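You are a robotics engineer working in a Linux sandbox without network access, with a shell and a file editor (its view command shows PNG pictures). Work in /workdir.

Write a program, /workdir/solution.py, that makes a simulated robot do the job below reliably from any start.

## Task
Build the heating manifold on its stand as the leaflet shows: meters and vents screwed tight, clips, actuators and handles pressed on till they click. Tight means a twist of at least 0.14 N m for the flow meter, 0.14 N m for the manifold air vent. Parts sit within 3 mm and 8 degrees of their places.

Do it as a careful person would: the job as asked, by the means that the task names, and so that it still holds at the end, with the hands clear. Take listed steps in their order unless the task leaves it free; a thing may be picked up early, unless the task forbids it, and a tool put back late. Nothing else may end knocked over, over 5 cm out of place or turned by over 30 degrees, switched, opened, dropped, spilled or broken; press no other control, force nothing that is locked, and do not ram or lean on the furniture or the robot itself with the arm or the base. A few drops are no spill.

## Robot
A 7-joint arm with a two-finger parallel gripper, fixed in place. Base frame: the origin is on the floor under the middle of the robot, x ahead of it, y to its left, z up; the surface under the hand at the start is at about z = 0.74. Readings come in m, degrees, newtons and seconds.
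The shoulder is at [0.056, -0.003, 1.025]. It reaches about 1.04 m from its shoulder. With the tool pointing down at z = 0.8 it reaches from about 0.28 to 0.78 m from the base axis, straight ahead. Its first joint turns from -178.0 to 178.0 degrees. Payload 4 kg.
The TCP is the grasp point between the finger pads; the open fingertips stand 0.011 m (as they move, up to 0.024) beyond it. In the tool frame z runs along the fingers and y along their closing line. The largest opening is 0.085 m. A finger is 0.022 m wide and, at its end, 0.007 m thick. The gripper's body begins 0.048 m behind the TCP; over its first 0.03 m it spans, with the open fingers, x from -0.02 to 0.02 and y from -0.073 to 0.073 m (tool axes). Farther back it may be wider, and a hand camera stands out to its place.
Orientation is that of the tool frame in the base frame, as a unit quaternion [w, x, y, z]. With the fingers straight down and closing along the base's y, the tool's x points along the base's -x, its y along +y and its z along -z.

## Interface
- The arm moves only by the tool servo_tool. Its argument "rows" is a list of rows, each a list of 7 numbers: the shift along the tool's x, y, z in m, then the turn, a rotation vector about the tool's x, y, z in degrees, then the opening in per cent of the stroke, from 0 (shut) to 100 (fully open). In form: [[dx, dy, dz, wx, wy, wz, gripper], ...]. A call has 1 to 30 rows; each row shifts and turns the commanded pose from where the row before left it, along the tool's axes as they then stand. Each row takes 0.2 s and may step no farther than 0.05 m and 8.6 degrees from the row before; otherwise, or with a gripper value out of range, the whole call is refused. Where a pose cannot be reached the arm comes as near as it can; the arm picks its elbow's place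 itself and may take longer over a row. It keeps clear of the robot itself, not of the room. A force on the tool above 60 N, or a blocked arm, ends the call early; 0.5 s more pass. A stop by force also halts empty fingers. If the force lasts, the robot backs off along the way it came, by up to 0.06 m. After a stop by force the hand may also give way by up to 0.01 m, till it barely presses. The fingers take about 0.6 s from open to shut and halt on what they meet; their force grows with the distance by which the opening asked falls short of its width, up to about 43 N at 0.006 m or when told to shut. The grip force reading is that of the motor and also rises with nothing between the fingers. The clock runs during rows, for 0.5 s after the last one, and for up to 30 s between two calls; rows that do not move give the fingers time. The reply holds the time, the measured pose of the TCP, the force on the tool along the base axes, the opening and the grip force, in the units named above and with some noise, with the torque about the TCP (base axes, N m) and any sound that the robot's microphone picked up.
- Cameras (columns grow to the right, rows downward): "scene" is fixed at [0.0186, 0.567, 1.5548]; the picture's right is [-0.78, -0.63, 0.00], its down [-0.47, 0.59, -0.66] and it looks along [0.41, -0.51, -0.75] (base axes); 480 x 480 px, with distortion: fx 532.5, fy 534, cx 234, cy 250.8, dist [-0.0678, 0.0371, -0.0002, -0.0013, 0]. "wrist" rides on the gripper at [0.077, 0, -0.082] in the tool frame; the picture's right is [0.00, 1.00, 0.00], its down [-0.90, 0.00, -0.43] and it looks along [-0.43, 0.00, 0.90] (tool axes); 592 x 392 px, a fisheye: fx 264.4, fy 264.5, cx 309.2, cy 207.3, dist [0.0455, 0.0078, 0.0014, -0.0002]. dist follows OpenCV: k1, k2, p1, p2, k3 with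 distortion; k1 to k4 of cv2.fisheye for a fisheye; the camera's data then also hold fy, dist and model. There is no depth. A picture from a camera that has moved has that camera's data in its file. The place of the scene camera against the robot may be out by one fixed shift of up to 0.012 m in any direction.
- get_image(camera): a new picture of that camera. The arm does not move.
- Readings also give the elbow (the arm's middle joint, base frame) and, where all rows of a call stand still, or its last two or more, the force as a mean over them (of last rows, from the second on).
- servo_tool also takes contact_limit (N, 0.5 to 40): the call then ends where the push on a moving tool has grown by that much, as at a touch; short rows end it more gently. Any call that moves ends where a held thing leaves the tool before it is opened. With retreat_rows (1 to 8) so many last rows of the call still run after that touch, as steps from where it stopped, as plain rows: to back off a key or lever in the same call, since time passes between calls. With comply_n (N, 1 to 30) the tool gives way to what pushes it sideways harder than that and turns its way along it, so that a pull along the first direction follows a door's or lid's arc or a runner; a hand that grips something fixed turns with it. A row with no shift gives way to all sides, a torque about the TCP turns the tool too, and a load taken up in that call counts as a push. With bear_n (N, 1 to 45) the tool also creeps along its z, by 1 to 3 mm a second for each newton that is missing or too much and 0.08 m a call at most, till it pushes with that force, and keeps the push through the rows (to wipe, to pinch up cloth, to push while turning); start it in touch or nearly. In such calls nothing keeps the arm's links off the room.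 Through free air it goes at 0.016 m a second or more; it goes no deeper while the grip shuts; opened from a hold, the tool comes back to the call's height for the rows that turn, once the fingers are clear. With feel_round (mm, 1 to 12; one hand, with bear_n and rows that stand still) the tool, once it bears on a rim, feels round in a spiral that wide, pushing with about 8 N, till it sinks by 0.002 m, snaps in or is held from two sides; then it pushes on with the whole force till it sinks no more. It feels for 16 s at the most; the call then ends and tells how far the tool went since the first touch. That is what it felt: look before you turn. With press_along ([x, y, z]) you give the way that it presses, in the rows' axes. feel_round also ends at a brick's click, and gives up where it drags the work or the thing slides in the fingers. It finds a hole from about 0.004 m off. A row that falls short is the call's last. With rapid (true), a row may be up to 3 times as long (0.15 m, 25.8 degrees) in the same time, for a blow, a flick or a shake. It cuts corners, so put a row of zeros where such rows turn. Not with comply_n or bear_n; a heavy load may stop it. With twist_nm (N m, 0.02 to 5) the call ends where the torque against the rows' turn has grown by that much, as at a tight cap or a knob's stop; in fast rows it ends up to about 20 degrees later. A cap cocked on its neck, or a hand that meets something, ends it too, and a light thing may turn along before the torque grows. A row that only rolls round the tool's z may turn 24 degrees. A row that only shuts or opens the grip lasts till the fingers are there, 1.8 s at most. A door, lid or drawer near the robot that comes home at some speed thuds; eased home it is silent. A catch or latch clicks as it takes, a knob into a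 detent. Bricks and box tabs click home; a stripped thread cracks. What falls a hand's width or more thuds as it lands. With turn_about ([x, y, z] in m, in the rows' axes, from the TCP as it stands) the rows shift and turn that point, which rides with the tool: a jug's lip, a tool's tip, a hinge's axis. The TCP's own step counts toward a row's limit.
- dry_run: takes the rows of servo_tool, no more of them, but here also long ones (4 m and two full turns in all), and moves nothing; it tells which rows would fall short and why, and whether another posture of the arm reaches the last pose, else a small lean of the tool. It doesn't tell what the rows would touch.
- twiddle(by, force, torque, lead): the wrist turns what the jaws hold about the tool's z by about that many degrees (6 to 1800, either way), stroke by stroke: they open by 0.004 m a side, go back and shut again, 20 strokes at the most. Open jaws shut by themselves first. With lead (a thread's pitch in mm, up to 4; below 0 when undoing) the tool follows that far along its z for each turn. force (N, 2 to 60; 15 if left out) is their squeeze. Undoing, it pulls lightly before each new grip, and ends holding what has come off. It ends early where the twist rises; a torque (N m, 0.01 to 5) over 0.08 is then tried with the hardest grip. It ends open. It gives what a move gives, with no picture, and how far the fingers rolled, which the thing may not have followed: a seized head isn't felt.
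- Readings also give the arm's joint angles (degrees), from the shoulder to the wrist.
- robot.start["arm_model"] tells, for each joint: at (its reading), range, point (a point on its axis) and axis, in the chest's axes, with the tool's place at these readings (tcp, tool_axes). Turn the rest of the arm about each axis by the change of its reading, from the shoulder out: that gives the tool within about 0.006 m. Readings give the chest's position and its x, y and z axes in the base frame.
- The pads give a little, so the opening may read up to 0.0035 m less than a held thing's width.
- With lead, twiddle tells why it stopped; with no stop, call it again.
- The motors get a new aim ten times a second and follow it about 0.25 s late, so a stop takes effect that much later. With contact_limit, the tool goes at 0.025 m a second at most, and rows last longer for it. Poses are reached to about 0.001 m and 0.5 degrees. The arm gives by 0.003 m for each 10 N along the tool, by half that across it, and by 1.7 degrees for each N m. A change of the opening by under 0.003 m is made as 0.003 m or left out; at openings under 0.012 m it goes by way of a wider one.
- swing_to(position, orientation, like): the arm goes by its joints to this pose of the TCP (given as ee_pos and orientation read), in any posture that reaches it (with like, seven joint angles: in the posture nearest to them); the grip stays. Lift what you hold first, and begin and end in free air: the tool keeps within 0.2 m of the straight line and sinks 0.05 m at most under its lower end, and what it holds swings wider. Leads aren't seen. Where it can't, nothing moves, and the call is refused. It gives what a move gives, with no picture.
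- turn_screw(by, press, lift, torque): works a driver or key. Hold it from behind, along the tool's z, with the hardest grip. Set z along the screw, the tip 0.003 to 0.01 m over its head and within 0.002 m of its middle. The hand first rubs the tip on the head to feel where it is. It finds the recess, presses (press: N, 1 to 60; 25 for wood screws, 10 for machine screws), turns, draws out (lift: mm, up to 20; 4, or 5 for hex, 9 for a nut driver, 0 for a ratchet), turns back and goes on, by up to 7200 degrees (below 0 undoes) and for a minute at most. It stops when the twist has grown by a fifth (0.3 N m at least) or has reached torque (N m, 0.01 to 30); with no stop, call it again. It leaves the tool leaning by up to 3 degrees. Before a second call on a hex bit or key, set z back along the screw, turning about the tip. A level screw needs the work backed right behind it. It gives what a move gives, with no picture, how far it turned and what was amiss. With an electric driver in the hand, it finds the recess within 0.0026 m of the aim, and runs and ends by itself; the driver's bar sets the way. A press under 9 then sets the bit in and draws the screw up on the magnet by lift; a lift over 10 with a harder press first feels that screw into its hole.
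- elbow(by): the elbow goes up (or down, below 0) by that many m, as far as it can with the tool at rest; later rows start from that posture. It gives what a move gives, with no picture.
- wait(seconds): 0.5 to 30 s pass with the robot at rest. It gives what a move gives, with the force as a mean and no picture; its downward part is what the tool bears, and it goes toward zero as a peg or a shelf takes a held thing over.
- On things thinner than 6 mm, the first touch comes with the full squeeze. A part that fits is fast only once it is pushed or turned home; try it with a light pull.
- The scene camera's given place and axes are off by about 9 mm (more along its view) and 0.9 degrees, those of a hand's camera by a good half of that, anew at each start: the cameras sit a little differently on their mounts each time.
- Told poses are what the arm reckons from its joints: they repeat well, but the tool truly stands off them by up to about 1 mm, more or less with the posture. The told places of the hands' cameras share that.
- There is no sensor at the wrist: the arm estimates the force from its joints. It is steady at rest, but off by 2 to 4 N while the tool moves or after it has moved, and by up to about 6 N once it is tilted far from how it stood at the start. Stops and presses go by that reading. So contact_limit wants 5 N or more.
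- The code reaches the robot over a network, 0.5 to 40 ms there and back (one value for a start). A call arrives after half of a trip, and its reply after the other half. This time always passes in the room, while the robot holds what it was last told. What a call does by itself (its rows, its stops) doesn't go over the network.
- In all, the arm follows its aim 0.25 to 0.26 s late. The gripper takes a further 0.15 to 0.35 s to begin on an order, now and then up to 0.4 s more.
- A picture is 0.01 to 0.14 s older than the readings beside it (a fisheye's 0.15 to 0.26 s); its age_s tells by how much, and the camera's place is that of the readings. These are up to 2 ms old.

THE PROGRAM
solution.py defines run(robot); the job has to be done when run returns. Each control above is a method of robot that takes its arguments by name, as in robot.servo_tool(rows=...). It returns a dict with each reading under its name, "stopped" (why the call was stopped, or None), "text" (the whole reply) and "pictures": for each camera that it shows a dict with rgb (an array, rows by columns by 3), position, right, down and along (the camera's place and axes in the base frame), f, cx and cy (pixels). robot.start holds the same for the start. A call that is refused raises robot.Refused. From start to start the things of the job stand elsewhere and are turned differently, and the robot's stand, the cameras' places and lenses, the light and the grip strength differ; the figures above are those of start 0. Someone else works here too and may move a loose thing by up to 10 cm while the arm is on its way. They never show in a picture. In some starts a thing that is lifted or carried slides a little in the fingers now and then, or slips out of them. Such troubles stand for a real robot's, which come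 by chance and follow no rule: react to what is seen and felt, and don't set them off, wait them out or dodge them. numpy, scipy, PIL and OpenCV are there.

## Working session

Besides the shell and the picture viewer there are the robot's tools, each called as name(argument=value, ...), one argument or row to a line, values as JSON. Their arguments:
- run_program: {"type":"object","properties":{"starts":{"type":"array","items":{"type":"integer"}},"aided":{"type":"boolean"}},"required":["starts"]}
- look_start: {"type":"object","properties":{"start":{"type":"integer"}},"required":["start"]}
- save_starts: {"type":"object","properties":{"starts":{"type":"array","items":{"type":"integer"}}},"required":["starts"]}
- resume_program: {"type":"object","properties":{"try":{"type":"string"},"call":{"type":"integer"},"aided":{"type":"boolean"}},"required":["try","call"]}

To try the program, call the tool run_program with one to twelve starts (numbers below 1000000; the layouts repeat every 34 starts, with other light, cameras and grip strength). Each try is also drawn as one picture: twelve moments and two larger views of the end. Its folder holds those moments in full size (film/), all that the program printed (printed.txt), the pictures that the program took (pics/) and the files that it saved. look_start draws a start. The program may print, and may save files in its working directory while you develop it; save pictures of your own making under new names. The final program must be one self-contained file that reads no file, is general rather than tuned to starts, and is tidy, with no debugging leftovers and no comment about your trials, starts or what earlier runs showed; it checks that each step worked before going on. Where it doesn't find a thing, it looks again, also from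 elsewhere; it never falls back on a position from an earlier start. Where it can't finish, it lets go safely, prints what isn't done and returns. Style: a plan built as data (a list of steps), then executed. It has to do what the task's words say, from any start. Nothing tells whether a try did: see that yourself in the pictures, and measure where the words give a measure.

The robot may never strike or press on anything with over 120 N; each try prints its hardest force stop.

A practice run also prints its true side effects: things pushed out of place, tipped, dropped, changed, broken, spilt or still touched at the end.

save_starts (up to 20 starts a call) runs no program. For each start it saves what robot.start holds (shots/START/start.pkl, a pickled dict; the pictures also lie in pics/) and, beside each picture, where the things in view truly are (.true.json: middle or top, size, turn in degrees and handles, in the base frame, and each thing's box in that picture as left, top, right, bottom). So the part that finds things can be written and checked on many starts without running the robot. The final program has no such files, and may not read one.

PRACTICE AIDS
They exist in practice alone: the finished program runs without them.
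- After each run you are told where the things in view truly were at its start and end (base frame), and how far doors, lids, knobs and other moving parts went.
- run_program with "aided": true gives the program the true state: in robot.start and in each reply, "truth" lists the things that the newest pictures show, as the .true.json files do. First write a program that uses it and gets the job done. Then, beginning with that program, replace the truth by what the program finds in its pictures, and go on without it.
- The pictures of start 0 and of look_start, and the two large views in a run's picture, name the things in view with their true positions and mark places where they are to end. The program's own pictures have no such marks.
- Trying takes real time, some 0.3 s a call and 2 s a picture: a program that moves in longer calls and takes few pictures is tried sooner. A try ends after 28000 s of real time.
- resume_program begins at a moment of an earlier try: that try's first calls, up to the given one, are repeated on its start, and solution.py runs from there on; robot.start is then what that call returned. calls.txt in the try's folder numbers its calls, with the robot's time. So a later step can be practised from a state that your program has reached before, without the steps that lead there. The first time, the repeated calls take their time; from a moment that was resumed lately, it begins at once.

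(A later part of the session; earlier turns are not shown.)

```bash
cd /workdir && cat src/g_scene.py src/i_job.py
```

```text
# ---------------------------------------------------------------- keeping track of the bench

GONE, PLAIN = 0.2, 0.7
SIGHT = unit((-0.2, 0, 1))
UNSURVEYED = Shape([box("vague", (0, 1200), 1000, (0, 130))]), shift(z=BENCH)


def grid_on(T, x, y):
    return apply(T, np.stack(np.meshgrid(np.arange(*x, 0.004), np.arange(*y, 0.004), [0], indexing="ij"), -1)[:, :, 0])


def viewpoints(place, distance, terrain, joints, earlier, rolls):
    """Tool poses and joint angles for a clear look at a place, unlike the earlier views (also in roll), the best first."""
    tools = pose(place) @ ATTITUDES @ pose(-SIGHT * distance - CAMERA[:3, 3])
    q, cost = postures(tools)
    cost = cost + np.abs(q - joints).sum(-1) / 250
    q, cost = q[np.arange(len(q)), cost.argmin(1)], cost.min(1)
    back = -tools[:, :3, :3] @ SIGHT
    line = place + Z * 0.01 + back[:, None] * np.linspace(0.04, distance, 40)[:, None]
    cost += 6 * (1 - back[:, 2]) + sum(2 * (line[..., 2] < terrain.under(line, margin)).any(1) for margin in (2, 14))
    for view in earlier:
        to = view.eye - place
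        cost += 4 * np.exp((back @ unit(to) - 1) / 0.1) * (np.linalg.norm(to) < distance * 1.4)
        cost += rolls * np.exp((tools[:, :3, 0] @ view.tool[:3, 0] - 1) / 0.4)
    k = np.argsort(cost)[:np.isfinite(cost).sum()]
    fingers, body = hand_points(0, 0)
    if len(k):
        k = k[(terrain.gap(tools[k], np.vstack([fingers[::12], body[::5]]), 24) > 0.025) & terrain.arm_clear(q[k])]
    return zip(tools[k[:3]], q[k[:3]])


class Scene:
    """What lies where, as far as the hand's camera has shown."""

    def __init__(self, arm):
        self.arm, self.mount, self.stand = arm, CAMERA, None
        self.things, self.unknown, self.terrains = [], [UNSURVEYED], {}
        self.mishaps = []                   # tool poses at which something went wrong
        self.phantoms = []                  # what seemed to be there, till the fingers closed on nothing
        self.enough = {}                    # how sure a find must be, for kinds that have been hard to find

    def all(self, kind):
        return [thing for thing in self.things if thing.kind is kind]

    def missing(self):
        return [kind for kind in (*BARS.values(), *FITTINGS, *SMALL_PARTS) if len(self.all(kind)) < kind.count]

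    def bodies(self, *without):
        return [thing.body for thing in self.things if thing not in without]

    def terrain(self, *without):
        bodies = self.bodies(*without) + self.unknown
        key = tuple((shape, T.tobytes()) for shape, T in bodies)
        if key not in self.terrains:
            self.terrains = {**dict(list(self.terrains.items())[-2:]), key: Terrain(bodies, self.mishaps)}
        return self.terrains[key]

    def forget(self, thing):
        self.things = [other for other in self.things if other is not thing]

    def view(self):
        self.arm.read(self.arm.robot.wait(seconds=0.5))
        picture = self.arm.robot.get_image(camera="wrist")["pictures"]["wrist"]
        return View(picture, self.arm.tool[:3, 3], self.arm.width, self.mount)

    def study(self, view):
        return Study(view, self.bodies(), self.stand and self.stand.T)

    def look_at(self, place, distance, earlier=(), rolls=0):
        """Take the empty hand to where it sees a place well. Returns a list of one view, or of none."""
        if self.arm.opening:
            self.arm.jaws(0)
        terrain = self.terrain()
        for farther in (1, 1.25, 1.55):
            for tool, joints in viewpoints(place, distance * farther, terrain, self.arm.joints, earlier, rolls):
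                with contextlib.suppress(Setback):
                    self.arm.travel(terrain, tool, joints)
                    return [self.view()]
        return []

    def look_round(self, place, distance, count, earlier=(), rolls=0):
        views = []
        for _ in range(count):
            views += self.look_at(place, distance, [*earlier, *views], rolls)
        return views

    def find_stand(self):
        """Sweep the bench for the stand, then use it to learn how the camera sits on the hand."""
        views = []
        for reach, azimuths in ((0.46, (0, -24, -48, 24, 48)), (0.58, (72, 36, 0, -36, -72)), (0.4, (-84, -12, 12, 84))):
            for azimuth in azimuths:
                views += self.look_at(apply(turn(Z, azimuth), (reach, 0, BENCH)) + SHOULDER * X, 0.37)
            studies = [Study(view, []) for view in views]
            found = find(STAND, 1, studies, grid_on(shift(z=BENCH), (0.1, 0.9), (-0.7, 0.7)), Terrain([]), [])
            log('STAND', [round(f.sure, 2) for f in found])  # DBG
            if found and found[0].sure > GONE:
                break
        else:
            raise Setback("the stand is not found")
        T = found[0].T if found[0].T[:3, 1] @ (found[0].centre - SHOULDER) > 0 else found[0].T @ turn(Z, 180)
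        self.stand = Thing(STAND, T, loose=False)
        self.things = [self.stand, Thing(LEAFLET_ROOM, T @ at(10, 180), loose=False)]
        near = [study.view for study in clearest(studies, STAND.shape, self.stand.centre, 3)]
        self.mount, _ = calibrate([self.stand], near, self.mount)
        close = self.look_round(self.stand.centre, 0.25, 6, rolls=3)
        self.mount, support = calibrate([self.stand], near + close, self.mount)
        log('CALIB', round(support, 2), np.round((self.mount - CAMERA)[:3, 3] / MM, 1), np.round(self.stand.T[:3, 3] / MM, 1), round(heading(self.stand.T[:3, 0]), 2))  # DBG
        for view in views:
            view.set_mount(self.mount)
        return views + close

    def bench_grid(self):
        return grid_on(self.stand.T, (-0.62, 0.62), (-0.28, 0.34))

    def sweep(self):
        """Views of the whole bench."""
        views = []
        for y, xs in ((-0.17, (-0.44, -0.22, 0, 0.22, 0.44)), (0.12, (0.44, 0.22, 0, -0.22, -0.44))):
            for x in xs:
                views += self.look_at(apply(self.stand.T, (x, y, 0)), 0.31)
        return views

    def survey(self):
        """Find the stand, the leaflet and all that lies about."""
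        studies, (room,) = [self.study(view) for view in self.find_stand() + self.sweep()], self.all(LEAFLET_ROOM)
        found = find(LEAFLET, 1, studies, self.bench_grid(), Terrain([]), self.bodies(room))
        log('LEAF', [(round(f.sure, 2), np.round((inverse(self.stand.T) @ f.T)[:2, 3] / MM)) for f in found])  # DBG
        if found and found[0].sure > SURE:
            room.T = found[0].T
        self.take_stock(studies, self.bench_grid(), 3)

    def find_missing(self, studies, grid):
        """Add the things that are found. Returns what calls for a closer look."""
        doubts = []
        for kind in self.missing():
            count = kind.count - len(self.all(kind))
            beneath = [thing.body for thing in self.things if kind.grips and (
                thing.kind in (STAND, *FITTINGS) or not thing.loose and grid[0, 0, 2] > BENCH + 0.03)]
            found = find(kind, count, studies, grid, Terrain(beneath), self.bodies())
            found = [thing for thing in found if not any(overlap(thing, phantom) for phantom in self.phantoms)]
            good = [thing for thing in found[:count] if thing.sure > self.enough.get(kind, SURE)]
            self.things += good
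            doubts += [thing for thing in good if thing.sure < PLAIN and kind.grips]
            doubts += [thing for thing in found[len(good):count + 1] if thing.sure > (0.08 if len(good) < count else SURE)]
            log('  FIND', kind.name, count, [(round(f.sure, 2), *np.int32(np.round(f.centre / MM)).tolist()) for f in found[:count + 1]])  # DBG
        return doubts

    def take_stock(self, studies, grid, rounds):
        """Find what is missing, with closer looks at what is in doubt."""
        for left in range(rounds, 0, -1):
            doubts = self.find_missing(studies, grid)
            self.unknown = []
            if not doubts or left == 1:
                return
            for thing in sorted(doubts, key=lambda thing: heading(thing.centre - SHOULDER)):
                distance = 0.17 + thing.kind.shape.radius
                studies = studies + [self.study(view) for view in self.look_at(thing.centre, distance, [s.view for s in studies])]
            for thing in doubts:
                self.forget(thing)

    def rejudged(self, thing, studies):
        bodies = self.bodies(thing)
        return refined(thing.kind, thing.T, [study.expecting(bodies) for study in studies], bodies)

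    def recheck(self, studies, place, wanted=None):
        """Refit the loose things round a place, and forget those that are gone. Returns whether all are still there."""
        count = len(self.things)
        near = [thing for thing in self.things if thing.loose and np.linalg.norm(thing.centre - place) < 0.13 + thing.kind.shape.radius]
        for thing in sorted(near, key=lambda thing: -thing.kind.shape.radius):
            now = self.rejudged(thing, studies)
            keep('recheck', thing.kind.name, now.T, now.sure, now.seen, thing is wanted, self.mount)  # DBG
            log('  recheck', thing.kind.name, '*' * (thing is wanted), round(now.sure, 2), round(now.seen, 2), np.round((now.centre - thing.centre) / MM, 1))  # DBG
            if now.sure < 0.75 * self.enough.get(thing.kind, SURE) if thing is wanted else now.sure < GONE and now.seen > 0.7 * len(studies):
                self.forget(thing)
            elif thing is wanted or now.sure > PLAIN and now.seen > 1.4:
                thing.T = now.T
        return len(self.things) == count

    def examine(self, place, wanted=None, size=0.03):
        """Look at a place from two sides, and bring the knowledge of it up to date."""
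        studies = [self.study(view) for view in self.look_round(place, 0.16 + size, 2)]
        complete = self.recheck(studies, place, wanted)
        grid = grid_on(shift(*place[:2], BENCH), (-0.2, 0.2), (-0.2, 0.2))
        self.take_stock(studies, grid, 1 if complete and wanted else 3)

    def search_bench(self):
        """Look over the whole bench anew for what is missing or has been moved."""
        studies = [self.study(view) for view in self.sweep()]
        for thing in [thing for thing in self.things if thing.loose]:
            if self.rejudged(thing, studies).sure < SURE:
                self.forget(thing)
        self.take_stock(studies, self.bench_grid(), 3)

    def search_manifold(self, kind, seats):
        """Look for a part that may have fallen onto one of its seats, onto the stand's board or onto a bar."""
        views, count = [], len(self.all(kind))
        for x in (-0.08, 0.08):
            views += self.look_round(apply(self.stand.T, (x, 0, 0.05)), 0.24, 3, views)
        studies = [self.study(view) for view in views]
        seated = max((self.rejudged(seat, studies) for seat in seats if seat.kind is kind), key=lambda thing: thing.sure, default=None)
        log('  seated?', kind.name, seated and round(seated.sure, 2))  # DBG
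        if seated and seated.sure > SURE and not any(overlap(seated, thing) for thing in self.phantoms + self.all(kind)):
            self.things.append(seated)
        bars = [thing for thing in self.things if thing.kind in BARS.values() and not thing.loose]
        for grid in [grid_on(self.stand.T, (-0.3, 0.3), (-0.28, 0.25))] + [
                grid_on(bar.T @ at(z=20), (-0.18, 0.17), (-0.04, 0.04)) for bar in bars]:
            if len(self.all(kind)) == count:
                self.take_stock(studies, grid, 3)

    def search_for(self, kind, place, seats):
        """Look for a part that has fallen at a place, in ever wider rounds."""
        count = len(self.all(kind))
        searches = [lambda: self.examine(place, size=0.1), lambda: self.search_manifold(kind, seats), self.search_bench]
        for i in (1, 0, 2) if np.linalg.norm((place - self.stand.centre)[:2]) < 0.2 else (0, 2, 1):
            if len(self.all(kind)) == count:
                searches[i]()
        log('  searched', kind.name, [np.round(apply(inverse(self.stand.T), t.centre) / MM).tolist() + [round(angle(t.T[:3, 2], Z))] for t in self.all(kind)[count:]])  # DBG

    def measure_manifold(self):
        """Fit the stand, the bars and the camera's place on the hand together, on close views from all round."""
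        parts, views = [thing for thing in self.things if not thing.loose and thing.kind in (STAND, *BARS.values())], []
        for x in (-0.09, 0.09):
            views += self.look_round(apply(self.stand.T, (x, 0, 0.11)), 0.18, 3, views, rolls=3)
        before = [thing.T for thing in parts]  # DBG
        self.mount, support = calibrate(parts, views, self.mount)
        log('CALIB', round(support, 2), np.round((self.mount - CAMERA)[:3, 3] / MM, 1), [(np.round((inverse(b) @ t.T)[:3, 3] / MM, 1), round(heading((inverse(b) @ t.T)[:3, 0]), 2)) for b, t in zip(before, parts)])  # DBG

    def refitted(self, base, view, load):
        """The pose of what a load is about to be set on, as it shows from the hand's present posture."""
        bodies = self.bodies(base) + [(load.thing.kind.shape, view.tool @ load.H)]
        T, support = fit(*base.body, [view], (0.5, 0.5, 0, 0, 0, 0.1), hiding(bodies), (5, 3))
        log('  refit', base.kind.name, round(support, 2), np.round((T - base.T)[:3, 3] / MM, 1), round(heading((inverse(base.T) @ T)[:3, 0]), 2))  # DBG
        return T if support > 0.25 else base.T


# ---------------------------------------------------------------- the job

@dataclass(eq=False)
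class Step:
    """One part to mount: on what and where, from how high it is lowered and how high it may then stand (mm), how it is fixed."""
    kind: Kind
    on: Kind
    place: np.ndarray
    lead_in: float
    proud: float
    fix: object = None


PLAN = [
    [Step(BARS[c], STAND, at(0, BAR_Y[c], BAR_Z[c]), 45, 4) for c in BARS],
    [Step(CLIP, bar, at(x, 0, -11) @ turn(Z, 90), 38, 5, Hand.press) for bar in BARS.values() for x in (-SADDLE_X, SADDLE_X)],
    [Step(HANDLES[c], BARS[c], at(STEM_X, 0, 23), 18, 6, Hand.press) for c in BARS],
    [Step(METER, BARS["red"], at(x, 0, 16), 22, 8, Hand.screw) for x in PORTS_X],
    [Step(RING, BARS["red"], at(x, 0, 40), 48, 4) for x in PORTS_X],
    [Step(VENT, bar, at(VENT_X, 0, 16), 22, 8, Hand.screw) for bar in BARS.values()],
    [Step(ACTUATOR, BARS["blue"], at(x, 0, 19), 18, 5, Hand.press) for x in PORTS_X],
]
STEPS = [step for stage in PLAN for step in stage]
TRIES = 6


class Job:
    def __init__(self, robot):
        self.arm = Arm(robot)
        self.scene = Scene(self.arm)
        self.hand = Hand(self.arm, self.scene)
        self.done = {}

    def base(self, step):
        return next((thing for thing in self.scene.all(step.on) if not thing.loose), None)

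    def seat(self, step):
        base = self.base(step)
        return (base.T if base else self.seat(next(other for other in STEPS if other.kind is step.on))) @ step.place

    def free_seats(self):
        return [Thing(step.kind, self.seat(step)) for step in STEPS if step not in self.done and self.base(step)]

    def loose(self, *kinds):
        return [thing for thing in self.scene.things if thing.loose and thing.kind in kinds]

    def terrain_when_built(self, thing):
        return Terrain(self.scene.bodies(thing) + [(step.kind.shape, self.seat(step)) for step in STEPS], self.scene.mishaps)

    def put_aside(self, thing):
        """Take a part to a free spot. Returns whether that could be done."""
        scene = self.scene
        for looked in (False, True):
            thing.T, terrain = levelled(thing.kind, thing.T), scene.terrain(thing)
            move = thing in scene.things and move_aside(thing, scene.stand.T, self.terrain_when_built(thing), terrain=terrain)
            if not move or np.abs(move.T - thing.T)[:3, 3].max() < 0.03:
                return False
            if not looked:
                scene.examine(thing.centre, thing)
        log('ASIDE', thing.kind.name, np.round(thing.centre / MM), np.round(move.T[:3, 3] / MM))  # DBG
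        self.hand.shift_thing(thing, move)
        return True

    def clear_room(self):
        """Move the parts that the manifold would shut in."""
        for thing in self.loose(*SMALL_PARTS):
            if np.linalg.norm(thing.centre - self.scene.stand.centre) < 0.3:
                thing.T = levelled(thing.kind, thing.T)
                now, later = (min([g.cost for g in grasps(thing, terrain, thing.T, most=2)], default=np.inf)
                              for terrain in (self.scene.terrain(thing), self.terrain_when_built(thing)))
                log('  room', thing.kind.name, np.round((inverse(self.scene.stand.T) @ thing.T)[:3, 3] / MM), round(now, 1), round(later, 1))  # DBG
                if later > now + 2.5:
                    self.put_aside(thing)

    def next_move(self, step, thing):
        """The next move of a part toward its seat, and whether it ends there."""
        thing.T, seat, terrain = levelled(thing.kind, thing.T), self.seat(step), self.scene.terrain(thing)
        move = move_to_seat(thing, seat, terrain)
        if move or step.on is STAND:
            return move, True
        return move_toward_seat(thing, seat, self.scene.stand.T, terrain), False

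    def make_room(self, thing):
        """Move a thing that can't be taken as it lies, or one next to it. Returns whether that could be done."""
        near = sorted(self.loose(*SMALL_PARTS), key=lambda other: np.linalg.norm(other.centre - thing.centre))
        if any(self.put_aside(other) for other in near if np.linalg.norm(other.centre - thing.centre) < 0.1):
            return True
        drag = thing.kind in SMALL_PARTS and way_to_drag(thing, self.scene.stand.T, self.scene.terrain(thing))
        if drag:
            log('DRAG', thing.kind.name, np.round(thing.centre / MM), np.round(drag[2] / MM))  # DBG
            self.hand.drag(thing, *drag)
        return bool(drag)

    def choose(self, step):
        """A part for the step that can be picked up, after a close look at it."""
        scene, seat = self.scene, self.seat(step)
        for _ in range(6):
            if not self.loose(step.kind):
                scene.search_for(step.kind, np.r_[seat[:2, 3], BENCH], self.free_seats())
            parts = sorted(self.loose(step.kind), key=lambda thing: np.linalg.norm(thing.centre - seat[:3, 3]))
            if not parts:
                scene.enough[step.kind] = 0.65 * scene.enough.get(step.kind, SURE)
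                raise Setback(f"no {step.kind.name} is found")
            thing = next((thing for thing in parts if self.next_move(step, thing)[0]), parts[0])
            scene.examine(thing.centre, thing, thing.kind.shape.radius)
            if thing not in scene.things:
                continue
            if self.next_move(step, thing)[0]:
                return thing
            if not self.make_room(thing):
                break
        raise Setback(f"no {step.kind.name} can be picked up")

    def set_on(self, step, thing):
        """Fetch a part and leave it on its seat."""
        scene, hand = self.scene, self.hand
        others = Terrain([other.body for other in scene.things if other.loose and other is not thing])
        if others.gap(self.seat(step)[None], step.kind.shape.skin(6), 2)[0] < MM:
            raise Setback(f"the place of the {step.kind.name} is not free")
        for _ in range(4):
            move, last = self.next_move(step, thing)
            if move is None:
                break
            log('MOVE', thing.kind.name, last, 'cost %.1f' % move.cost, 'lean', int(lean_of(thing.T @ move.grasp.G)), int(lean_of(move.T @ move.grasp.G)), 'w', move.grasp.width, np.round(thing.centre / MM), np.round(move.T[:3, 3] / MM))  # DBG
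            if last:
                hand.pick(thing, move.grasp)
                return self.fit_on(step, move)
            hand.shift_thing(thing, move)
        raise Setback(f"the {step.kind.name} can't be brought to its place")

    def fit_on(self, step, move):
        """Lower the part in the hand onto its seat, aiming anew if it does not go on."""
        hand, spin, height = self.hand, inverse(self.seat(step)) @ move.T, step.lead_in * MM
        for again in range(3):
            view = hand.carry(self.seat(step) @ spin, move.joints, height)
            seat, self.arm.heard = self.scene.refitted(self.base(step), view, hand.load) @ step.place @ spin, ""
            over = hand.lower_to(seat, height, 0.008)
            if over > step.proud * MM and again and step.on is not STAND:
                over -= hand.feel_in()
                log('  felt', round(over / MM, 1))  # DBG
            if -6 * MM < over < step.proud * MM:
                return hand.let_go(shift(z=max(over, 0)) @ seat)
            self.arm.rise(height - over + 0.01, 0.01)
        raise Setback(f"the {step.kind.name} does not go on")

    def mount(self, step):
        """Set a part on and fix it. Till it is fixed it counts as loose, so that a new try takes it off again."""
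        if self.base(step) is None:
            raise Setback(f"the {step.on.name} is not in place")
        thing = self.choose(step)
        self.set_on(step, thing)
        if step.fix:
            step.fix(self.hand, thing)
        thing.T, thing.loose = shift(z=(self.seat(step) - thing.T)[2, 3]) @ thing.T, False
        self.done[step] = thing
        self.scene.view()  # DBG
        log('DONE', step.kind.name, STEPS.index(step), 'resume', self.arm.robot.n - 1)  # DBG
        keep('scene', [(x.kind.name, x.kind.shape.radius, x.T, x.loose) for x in self.scene.things], self.scene.mount, {STEPS.index(s): self.scene.things.index(self.done[s]) for s in self.done}, self.arm.robot.n - 1)  # DBG

    def attempt(self, action, *arguments):
        try:
            action(*arguments)
        except Setback as setback:
            print("Setback:", setback)
            log('SETBACK', setback)  # DBG
            self.hand.recover(self.free_seats())

    def build(self):
        if not resumed(self):  # DBG
            self.scene.survey()
            self.attempt(self.clear_room)
        for stage in PLAN:
            for step, _ in itertools.product(stage * 2, range(TRIES)):
                if step not in self.done:
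                    self.attempt(self.mount, step)
            if any(step not in self.done for step in stage):
                return
            if stage is PLAN[0] and not RESUME[1] > 1:
                self.scene.measure_manifold()
                if self.scene.missing():
                    self.scene.search_bench()
                self.attempt(self.clear_room)


def run(robot):
    robot = Proxy(robot)  # DBG
    job = Job(robot)
    try:
        job.build()
    except Setback as setback:
        print("Given up:", setback)
    print("Not done:", [step.kind.name for step in STEPS if step not in job.done])
```

```bash
cd /workdir && cat src/h_hand.py dev/proxy.py
```

```text
# ---------------------------------------------------------------- picking up and setting down

HOVER = 0.05
TIGHT = 0.2


class Load:
    """What the fingers hold, with its pose H in the tool frame. Where its edges showed as it was gripped tells how it slides."""

    def __init__(self, thing, width, H, view, bodies):
        self.thing, self.width, shape = thing, width, thing.kind.shape
        others = [*bodies, *((fingers, view.tool) for fingers in finger_shapes(round(view.width / MM)))]
        if lean_of(view.tool) < 15:
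            H = self.as_seen(H, view, lambda _: others)
        points, pixels, normals, change, _ = outline(shape, view.tool @ H, view, others, 1.5)
        offsets, scores = edge_profiles(view, pixels, normals, 0 * change, 2.5)
        plain = scores[:, 0] > 0.15
        self.points, self.normals = apply(inverse(view.tool @ H), points[plain]), normals[plain]
        self.H, self.bias, self.down = H, normals[plain] * offsets[plain, :1], -view.tool[2, :3]

    def as_seen(self, H, view, others):
        """H, or where the picture plainly shows the thing to stand along the pads."""
        def tried(offset, play):
            T = view.tool @ at(offset) @ H
            return fit(self.thing.kind.shape, T, [view], (play, 0.35, 0, 0, 0, 0), others, (5, 3), view.tool[:3, :3])

        T, support = max((tried(offset, 0.35) for offset in (0, -3, 3, -6, 6)), key=lambda result: result[1])
        log('  grip', self.thing.kind.name, round(tried(0, 0)[1], 2), round(support, 2), round((inverse(view.tool) @ T - H)[0, 3] / MM, 1)) if support > tried(0, 0)[1] + 0.1 else 0  # DBG
        return shift((inverse(view.tool) @ T - H)[0, 3]) @ H if support > tried(0, 0)[1] + 0.2 else H

    def traced(self, view, H, play):
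        """The pose near H in which the edges show again, and the share of them that do. play: how unsure H is."""
        pads, gone = Z * fingertip(self.width) * 0.7, np.zeros(3)
        stiffness = len(self.points) / 40 / (play * np.array([MM, MM, np.radians(2)])) ** 2
        for reach in (5, 3):
            points = apply(view.tool @ H, self.points)
            pixels = view.project(points)
            gain = np.stack([((view.project(points + e * 1e-4) - pixels) * self.normals).sum(1) / 1e-4 for e in view.tool[:3, :3].T], 1)
            J = np.c_[gain[:, 0], gain[:, 2], np.cross(apply(H, self.points) - pads, gain)[:, 1]]
            profiles = edge_profiles(view, pixels + self.bias, self.normals, np.zeros((len(points), 3)), reach)
            x, support = agree(J, *profiles, stiffness, -gone, reach / 2)
            H, gone = nudged(H, np.array([x[0], 0, x[1], 0, x[2], 0]), pads), gone + x
        return H, float(support.mean())

    def follow(self, view):
        """Bring the pose up to date, if the picture plainly shows that the load has slid down or turned."""
        if len(self.points) < 20:
            return
        pads, down = Z * fingertip(self.width) * 0.7, -view.tool[2, :3]
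        slides = [unit(way * (1, 0, 1)) * MM * length for way in (down, self.down) for length in (0, 2.5, 5, 7.5, 10)]
        before, best = self.H, self.traced(view, self.H, 0.1)[1] + 0.05
        still = best - 0.05  # DBG
        for slide, swing in itertools.product(np.unique(np.round(slides, 4), axis=0), (0, -8, 8, -16, 16)):
            H, support = self.traced(view, nudged(before, np.r_[slide, Y * np.radians(swing)], pads), 0.7)
            support -= 0.006 * (np.linalg.norm(slide) / MM + abs(swing))
            if support > best:
                self.H, best = H, support
        self.down = down
        kind = self.thing.kind  # DBG
        log('  inhand', kind.name, len(self.points), round(still, 2), *([] if self.H is before else ['SLID', round(best, 2), np.round((apply(self.H @ inverse(before), pads) - pads) / MM, 1), np.round(Rotation.from_matrix((self.H @ inverse(before))[:3, :3]).as_rotvec(degrees=True)[1], 1)]))  # DBG
        keep('inhand', kind.name, before, self.H, self.width)  # DBG


class Hand:
    def __init__(self, arm, scene):
        self.arm, self.scene, self.load = arm, scene, None

    def reach_round(self, thing, grasp):
        """Bring the open fingers round a thing, after a last look at it."""
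        arm, scene = self.arm, self.scene
        arm.travel(scene.terrain(), shift(z=HOVER) @ thing.T @ grasp.G, grasp.joints)
        arm.jaws(grasp.opening)
        now = scene.rejudged(thing, [scene.study(scene.view())])
        moved = np.linalg.norm(apply(now.T, grasp.G[:3, 3]) - apply(thing.T, grasp.G[:3, 3]))
        log('  hover', thing.kind.name, round(now.sure, 2), round(now.seen, 2), np.round((now.centre - thing.centre) / MM, 1), round(angle(now.T[:3, 0], thing.T[:3, 0]), 1))  # DBG
        if now.sure < GONE / 2 and now.seen > 0.3 or now.sure > GONE and moved > 6 * MM:
            raise Setback(f"the {thing.kind.name} is not where it was")
        if now.sure > GONE:
            thing.T = now.T
        goal = thing.T @ grasp.G
        arm.settle(shift(z=0.03) @ goal)
        if arm.lower(0.03) and arm.tool[2, 3] > goal[2, 3] + 3 * MM:
            raise Setback("the fingers meet something")
        arm.hold()

    def pick(self, thing, grasp):
        arm = self.arm
        self.reach_round(thing, grasp)
        x, _, z = (inverse(arm.tool) @ thing.T @ grasp.G)[:3, 3]
        arm.jaws(0)
        arm.hold(2)
        if not -5 * MM < arm.width - grasp.width < 3 * MM:
            if arm.width < 3 * MM:
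                self.scene.forget(thing)
                self.scene.phantoms.append(thing)
            arm.jaws(grasp.opening)
            raise Setback(f"the fingers did not close well on the {thing.kind.name}")
        self.load = Load(thing, grasp.width, shift(x, 0, z) @ inverse(grasp.G), self.scene.view(), self.scene.bodies(thing))
        keep('grip', thing.kind.name, self.load.H, self.scene.mount)  # DBG
        arm.load = apply(self.load.H, thing.kind.shape.skin(10))
        self.scene.forget(thing)
        if arm.move(shift(z=0.015) @ arm.aim, 0.005, contact_limit=20) and not self.slipped():
            self.let_go(thing.T)
            raise Setback(f"the {thing.kind.name} is stuck")
        self.check_load()
        arm.rise(0.04)
        self.check_load()

    def slipped(self):
        return self.arm.width < self.load.width - 7 * MM

    def check_load(self):
        if self.slipped():
            raise Setback(f"the {self.load.thing.kind.name} has slipped out")

    def look_at_load(self):
        """See how the load sits between the fingers now. Returns the view."""
        view = self.scene.view()
        self.check_load()
        self.load.follow(view)
        self.arm.load = apply(self.load.H, self.load.thing.kind.shape.skin(10))
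        return view

    def carry(self, T, joints, height):
        """Take the load to a height over a pose. Returns a view from there."""
        self.arm.travel(self.scene.terrain(), shift(z=height + 0.01) @ T @ inverse(self.load.H), joints)
        return self.look_at_load()

    def lower_to(self, T, height, beyond):
        """Lower the load from a height over a pose till it bears, or that far beyond. Returns how far over the pose it stays."""
        goal = T @ inverse(self.load.H)
        width = self.load.width
        if np.isinf(self.scene.terrain().strain((shift(z=3 * MM) @ goal)[None], width, width + PLAY)[0][0]):
            raise Setback("the hand has no room there, as it now holds the part")
        self.arm.settle(shift(z=height) @ goal)
        touched = self.arm.lower(height + beyond)
        self.arm.hold(3)
        self.check_load()
        log('  set', self.load.thing.kind.name, touched, np.round((self.arm.tool - goal)[:3, 3] / MM, 1), self.arm.force, self.arm.heard)  # DBG
        return self.arm.tool[2, 3] - goal[2, 3]

    def let_go(self, T):
        """Leave the load in a pose, and lift the hand off it."""
        thing = self.load.thing
        self.arm.jaws(self.load.width + PLAY * 1.4)
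        self.arm.hold(2)
        thing.T, self.load, self.arm.load = T, None, NO_LOAD
        self.scene.things.append(thing)
        self.arm.rise(0.06, 0.012)

    def put_down(self, T, joints):
        self.carry(T, joints, 0.025)
        if self.lower_to(T, 0.02, 0.012) > 8 * MM:
            raise Setback("something is in the way on the bench")
        self.let_go(T)

    def shift_thing(self, thing, move):
        self.pick(thing, move.grasp)
        self.put_down(move.T, move.joints)

    def drag(self, thing, tool, joints, way):
        """Slide a thing along with the shut fingertips on its top."""
        arm = self.arm
        arm.jaws(0)
        arm.travel(self.scene.terrain(), shift(z=0.03) @ tool, joints)
        arm.settle(shift(z=0.015) @ tool)
        if arm.lower(0.024, 6):
            count = int(np.linalg.norm(way) / 0.004)
            arm.rows([np.r_[way @ arm.aim[:3, :3] / count, 0, 0, 0]] * count, bear_n=7, press_along=(-arm.tool[2, :3]).tolist())
            thing.T, arm.aim = pose((arm.tool - tool)[:3, 3] * (1, 1, 0)) @ thing.T, arm.tool
        arm.rise(0.05, 0.005)

    def feel_in(self):
        """Let the load feel round for its hole. Returns how far it sank."""
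        arm, before = self.arm, self.arm.tool[2, 3]
        arm.hold(10, bear_n=8, feel_round=3, press_along=(-arm.tool[2, :3]).tolist())
        arm.aim = arm.tool
        arm.hold(2)
        return before - arm.tool[2, 3]

    def press(self, thing):
        """Press a part down with the shut fingertips, harder and harder, till it clicks."""
        arm, rolls = self.arm, (90, 270) if thing.kind in HANDLES.values() else (0, 90, 180, 270)
        top = apply(thing.T, Z * (1 - thing.kind.shape.cast(Z, -Z[None])[0][0])) + Z * fingertip(0)
        tools = np.array([pose(top) @ turn(Z, heading(thing.T[:3, 0]) + roll) @ DOWN for roll in rolls])
        cost, joints = self.scene.terrain(thing).strain(shift(z=3 * MM) @ tools, 0, 0)
        k = (cost + np.abs(joints - arm.joints).sum(1) / 400).argmin()
        if np.isinf(cost[k]):
            raise Setback(f"no room to press the {thing.kind.name}")
        arm.jaws(0)
        arm.travel(self.scene.terrain(), shift(z=0.025) @ tools[k], joints[k])
        arm.settle(shift(z=0.015) @ tools[k])
        arm.lower(0.018, 6)
        for force in range(15, 46, 6):
            if "snap" not in arm.heard:
                arm.hold(8, bear_n=force)
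        log('  press', thing.kind.name, np.round((arm.tool - tools[k])[:3, 3] / MM, 1), arm.force, arm.heard)  # DBG
        arm.rise(0.06)
        if "snap" not in arm.heard:
            raise Setback(f"the {thing.kind.name} does not click")

    def screw(self, thing):
        """Turn a part in from above till the twist tells that it is tight."""
        arm, terrain = self.arm, self.scene.terrain(thing)
        ways = grasps(thing, terrain, lean=0)
        tight = [np.isinf(terrain.strain(np.array([thing.T @ at(z=-5) @ way.G @ turn(Z, roll) for roll in (-45, -20, 20, 45)]),
                                         way.width, way.width + 0.01)[0]).sum() for way in ways]
        if not ways:
            raise Setback(f"no room to turn the {thing.kind.name}")
        self.reach_round(thing, ways[np.argmin(tight)])
        z = arm.tool[2, 3]  # DBG
        for _ in range(4):
            stopped = arm.order(arm.robot.twiddle, by=1080, force=15, torque=TIGHT, lead=1.5)["stopped"]
            if stopped:
                break
        log('  screw', thing.kind.name, min(tight), stopped, round((arm.tool[2, 3] - z) / MM, 1), arm.heard)  # DBG
        arm.aim, arm.opening = arm.tool, arm.width
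        arm.rise(0.06, 0.012)
        if "torque asked" not in (stopped or ""):
            raise Setback(f"the {thing.kind.name} does not get tight")

    def lay_down(self):
        """Leave the load on a free spot of the bench, in whichever rest the present grip allows."""
        scene, load = self.scene, self.load
        self.look_at_load()
        held = [Grasp(inverse(load.H), load.width, 0, joints=self.arm.joints)]
        moves_by_drop = (move_aside(load.thing, at(z=drop) @ scene.stand.T, scene.terrain(), held) for drop in (0, 3, 7, 15))
        move = next(filter(None, moves_by_drop), None)
        if move is None:
            raise Setback(f"no place to lay the {load.thing.kind.name} down")
        self.put_down(move.T, move.joints)

    def back_off(self):
        self.arm.aim = self.arm.tool
        if self.arm.tool[2, 3] < self.scene.terrain().under(self.arm.tool[:3, 3], 44) + 0.07:
            self.arm.rise(0.05, 0.01)

    def recover(self, seats):
        """After a setback: rise clear, lay down what the fingers still hold, or look for it, also on the seats."""
        arm, scene = self.arm, self.scene
        for _ in range(3):
            if not (self.load and self.slipped()):
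                scene.mishaps += [arm.bound_for, arm.tool]
            self.back_off()
            if self.load and not self.slipped():
                with contextlib.suppress(Setback):
                    self.lay_down()
            if not self.load:
                return
            if self.slipped():
                break
        else:
            arm.lower(arm.tool[2, 3] - BENCH)
            arm.jaws(self.load.width + PLAY * 1.4)
            arm.rise(0.06, 0.012)
        kind, self.load, arm.load = self.load.thing.kind, None, NO_LOAD
        scene.search_for(kind, np.r_[arm.tool[:2, 3], BENCH], seats)

import pickle
STD=('time_s','ee_pos','orientation','contact_force','moment','gripper_width','gripper_force','joint angles','elbow','chest position','chest axes','mean force',"joints allow a turn about the tool's z of",'stops so far','truth')
LOG=open('log.txt','w')
import time
T0=time.time()
def log(*a): print(*a,*(['wall %d cpu %d'%(time.time()-T0,time.process_time())] if str(a[0]) in('DONE','LEAF','CALIB') else []),file=LOG,flush=True)
KEEP=open('keep.pkl','wb'); NPIC=[0]
def keep(*a): pickle.dump((NPIC[0]-1,)+a,KEEP); KEEP.flush()
class Proxy:
    def __init__(s,robot): s.r=robot; s.start=robot.start; s.Refused=robot.Refused; s.n=0; s.last=robot.start; s.D=[]; s.f=open('pics.pkl','wb')
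    def __getattr__(s,name):
        def call(**kw):
            import sys
            f=sys._getframe(1); names=[]
            while f and len(names)<5:
                if f.f_code.co_name not in ('rows','call','<lambda>','<genexpr>'): names.append(f.f_code.co_name)
                f=f.f_back
            who='<'.join(n for n in names[:3])
            try: r=getattr(s.r,name)(**kw)
            except s.Refused as e: log('REFUSED',name,who,e,s.last['joint angles'],s.last['ee_pos'],{k:np.round(v,3).tolist() for k,v in kw.items() if k!='rows'}); raise
            s.n+=1
            if name=='get_image':
                pickle.dump(dict(tag=who,pic=r['pictures'][kw['camera']],p=np.array(s.last['ee_pos']),w=s.last['gripper_width'],n=s.n,truth=r.get('truth')),s.f); s.f.flush(); s.D.append(0); NPIC[0]+=1
                log(s.n,'PIC',len(s.D)-1,who); return r
            s.last=r
            ex=[l for l in r['text'].split('\n') if l.split(':')[0] not in STD]
            if name!='wait' or ex: log(s.n,name[:5],who,r['time_s'],np.round(np.array(r['ee_pos'])*1000,1),'F',r['contact_force'],*(['q',np.int32(np.round(r['joint angles'])).tolist()] if name=='swing_to' else []),'w',r['gripper_width'],r['gripper_force'],*['%s=%s'%x for x in kw.items() if x[0] in('bear_n','feel_round','by')],*[e.replace('the force on the tool changed by as much as was asked','TOUCH').split('; the commanded pose now')[0][:330] for e in ex])
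            return r
        return call

RESUME=('',-1)
def resumed(job):
    if not RESUME[0]: return False
    import glob
    f=open(glob.glob('/workdir/runs/'+RESUME[0]+'*')[0]+'/keep.pkl','rb')
    while True:
        rec=pickle.load(f)
        if rec[1]=='scene' and len(rec[4])==RESUME[1]: break
    kinds=[STAND,LEAFLET_ROOM,*BARS.values(),*FITTINGS,*SMALL_PARTS]; sc=job.scene; sc.unknown=[]; sc.mount=rec[3]
    sc.things=[Thing(min([k for k in kinds if k.name==n],key=lambda k:abs(k.shape.radius-r)),T,loose=l) for n,r,T,l in rec[2]]; sc.stand=sc.things[0]
    job.done={STEPS[i]:sc.things[j] for i,j in rec[4].items()}; job.arm.robot.n=rec[5]
    return True
```

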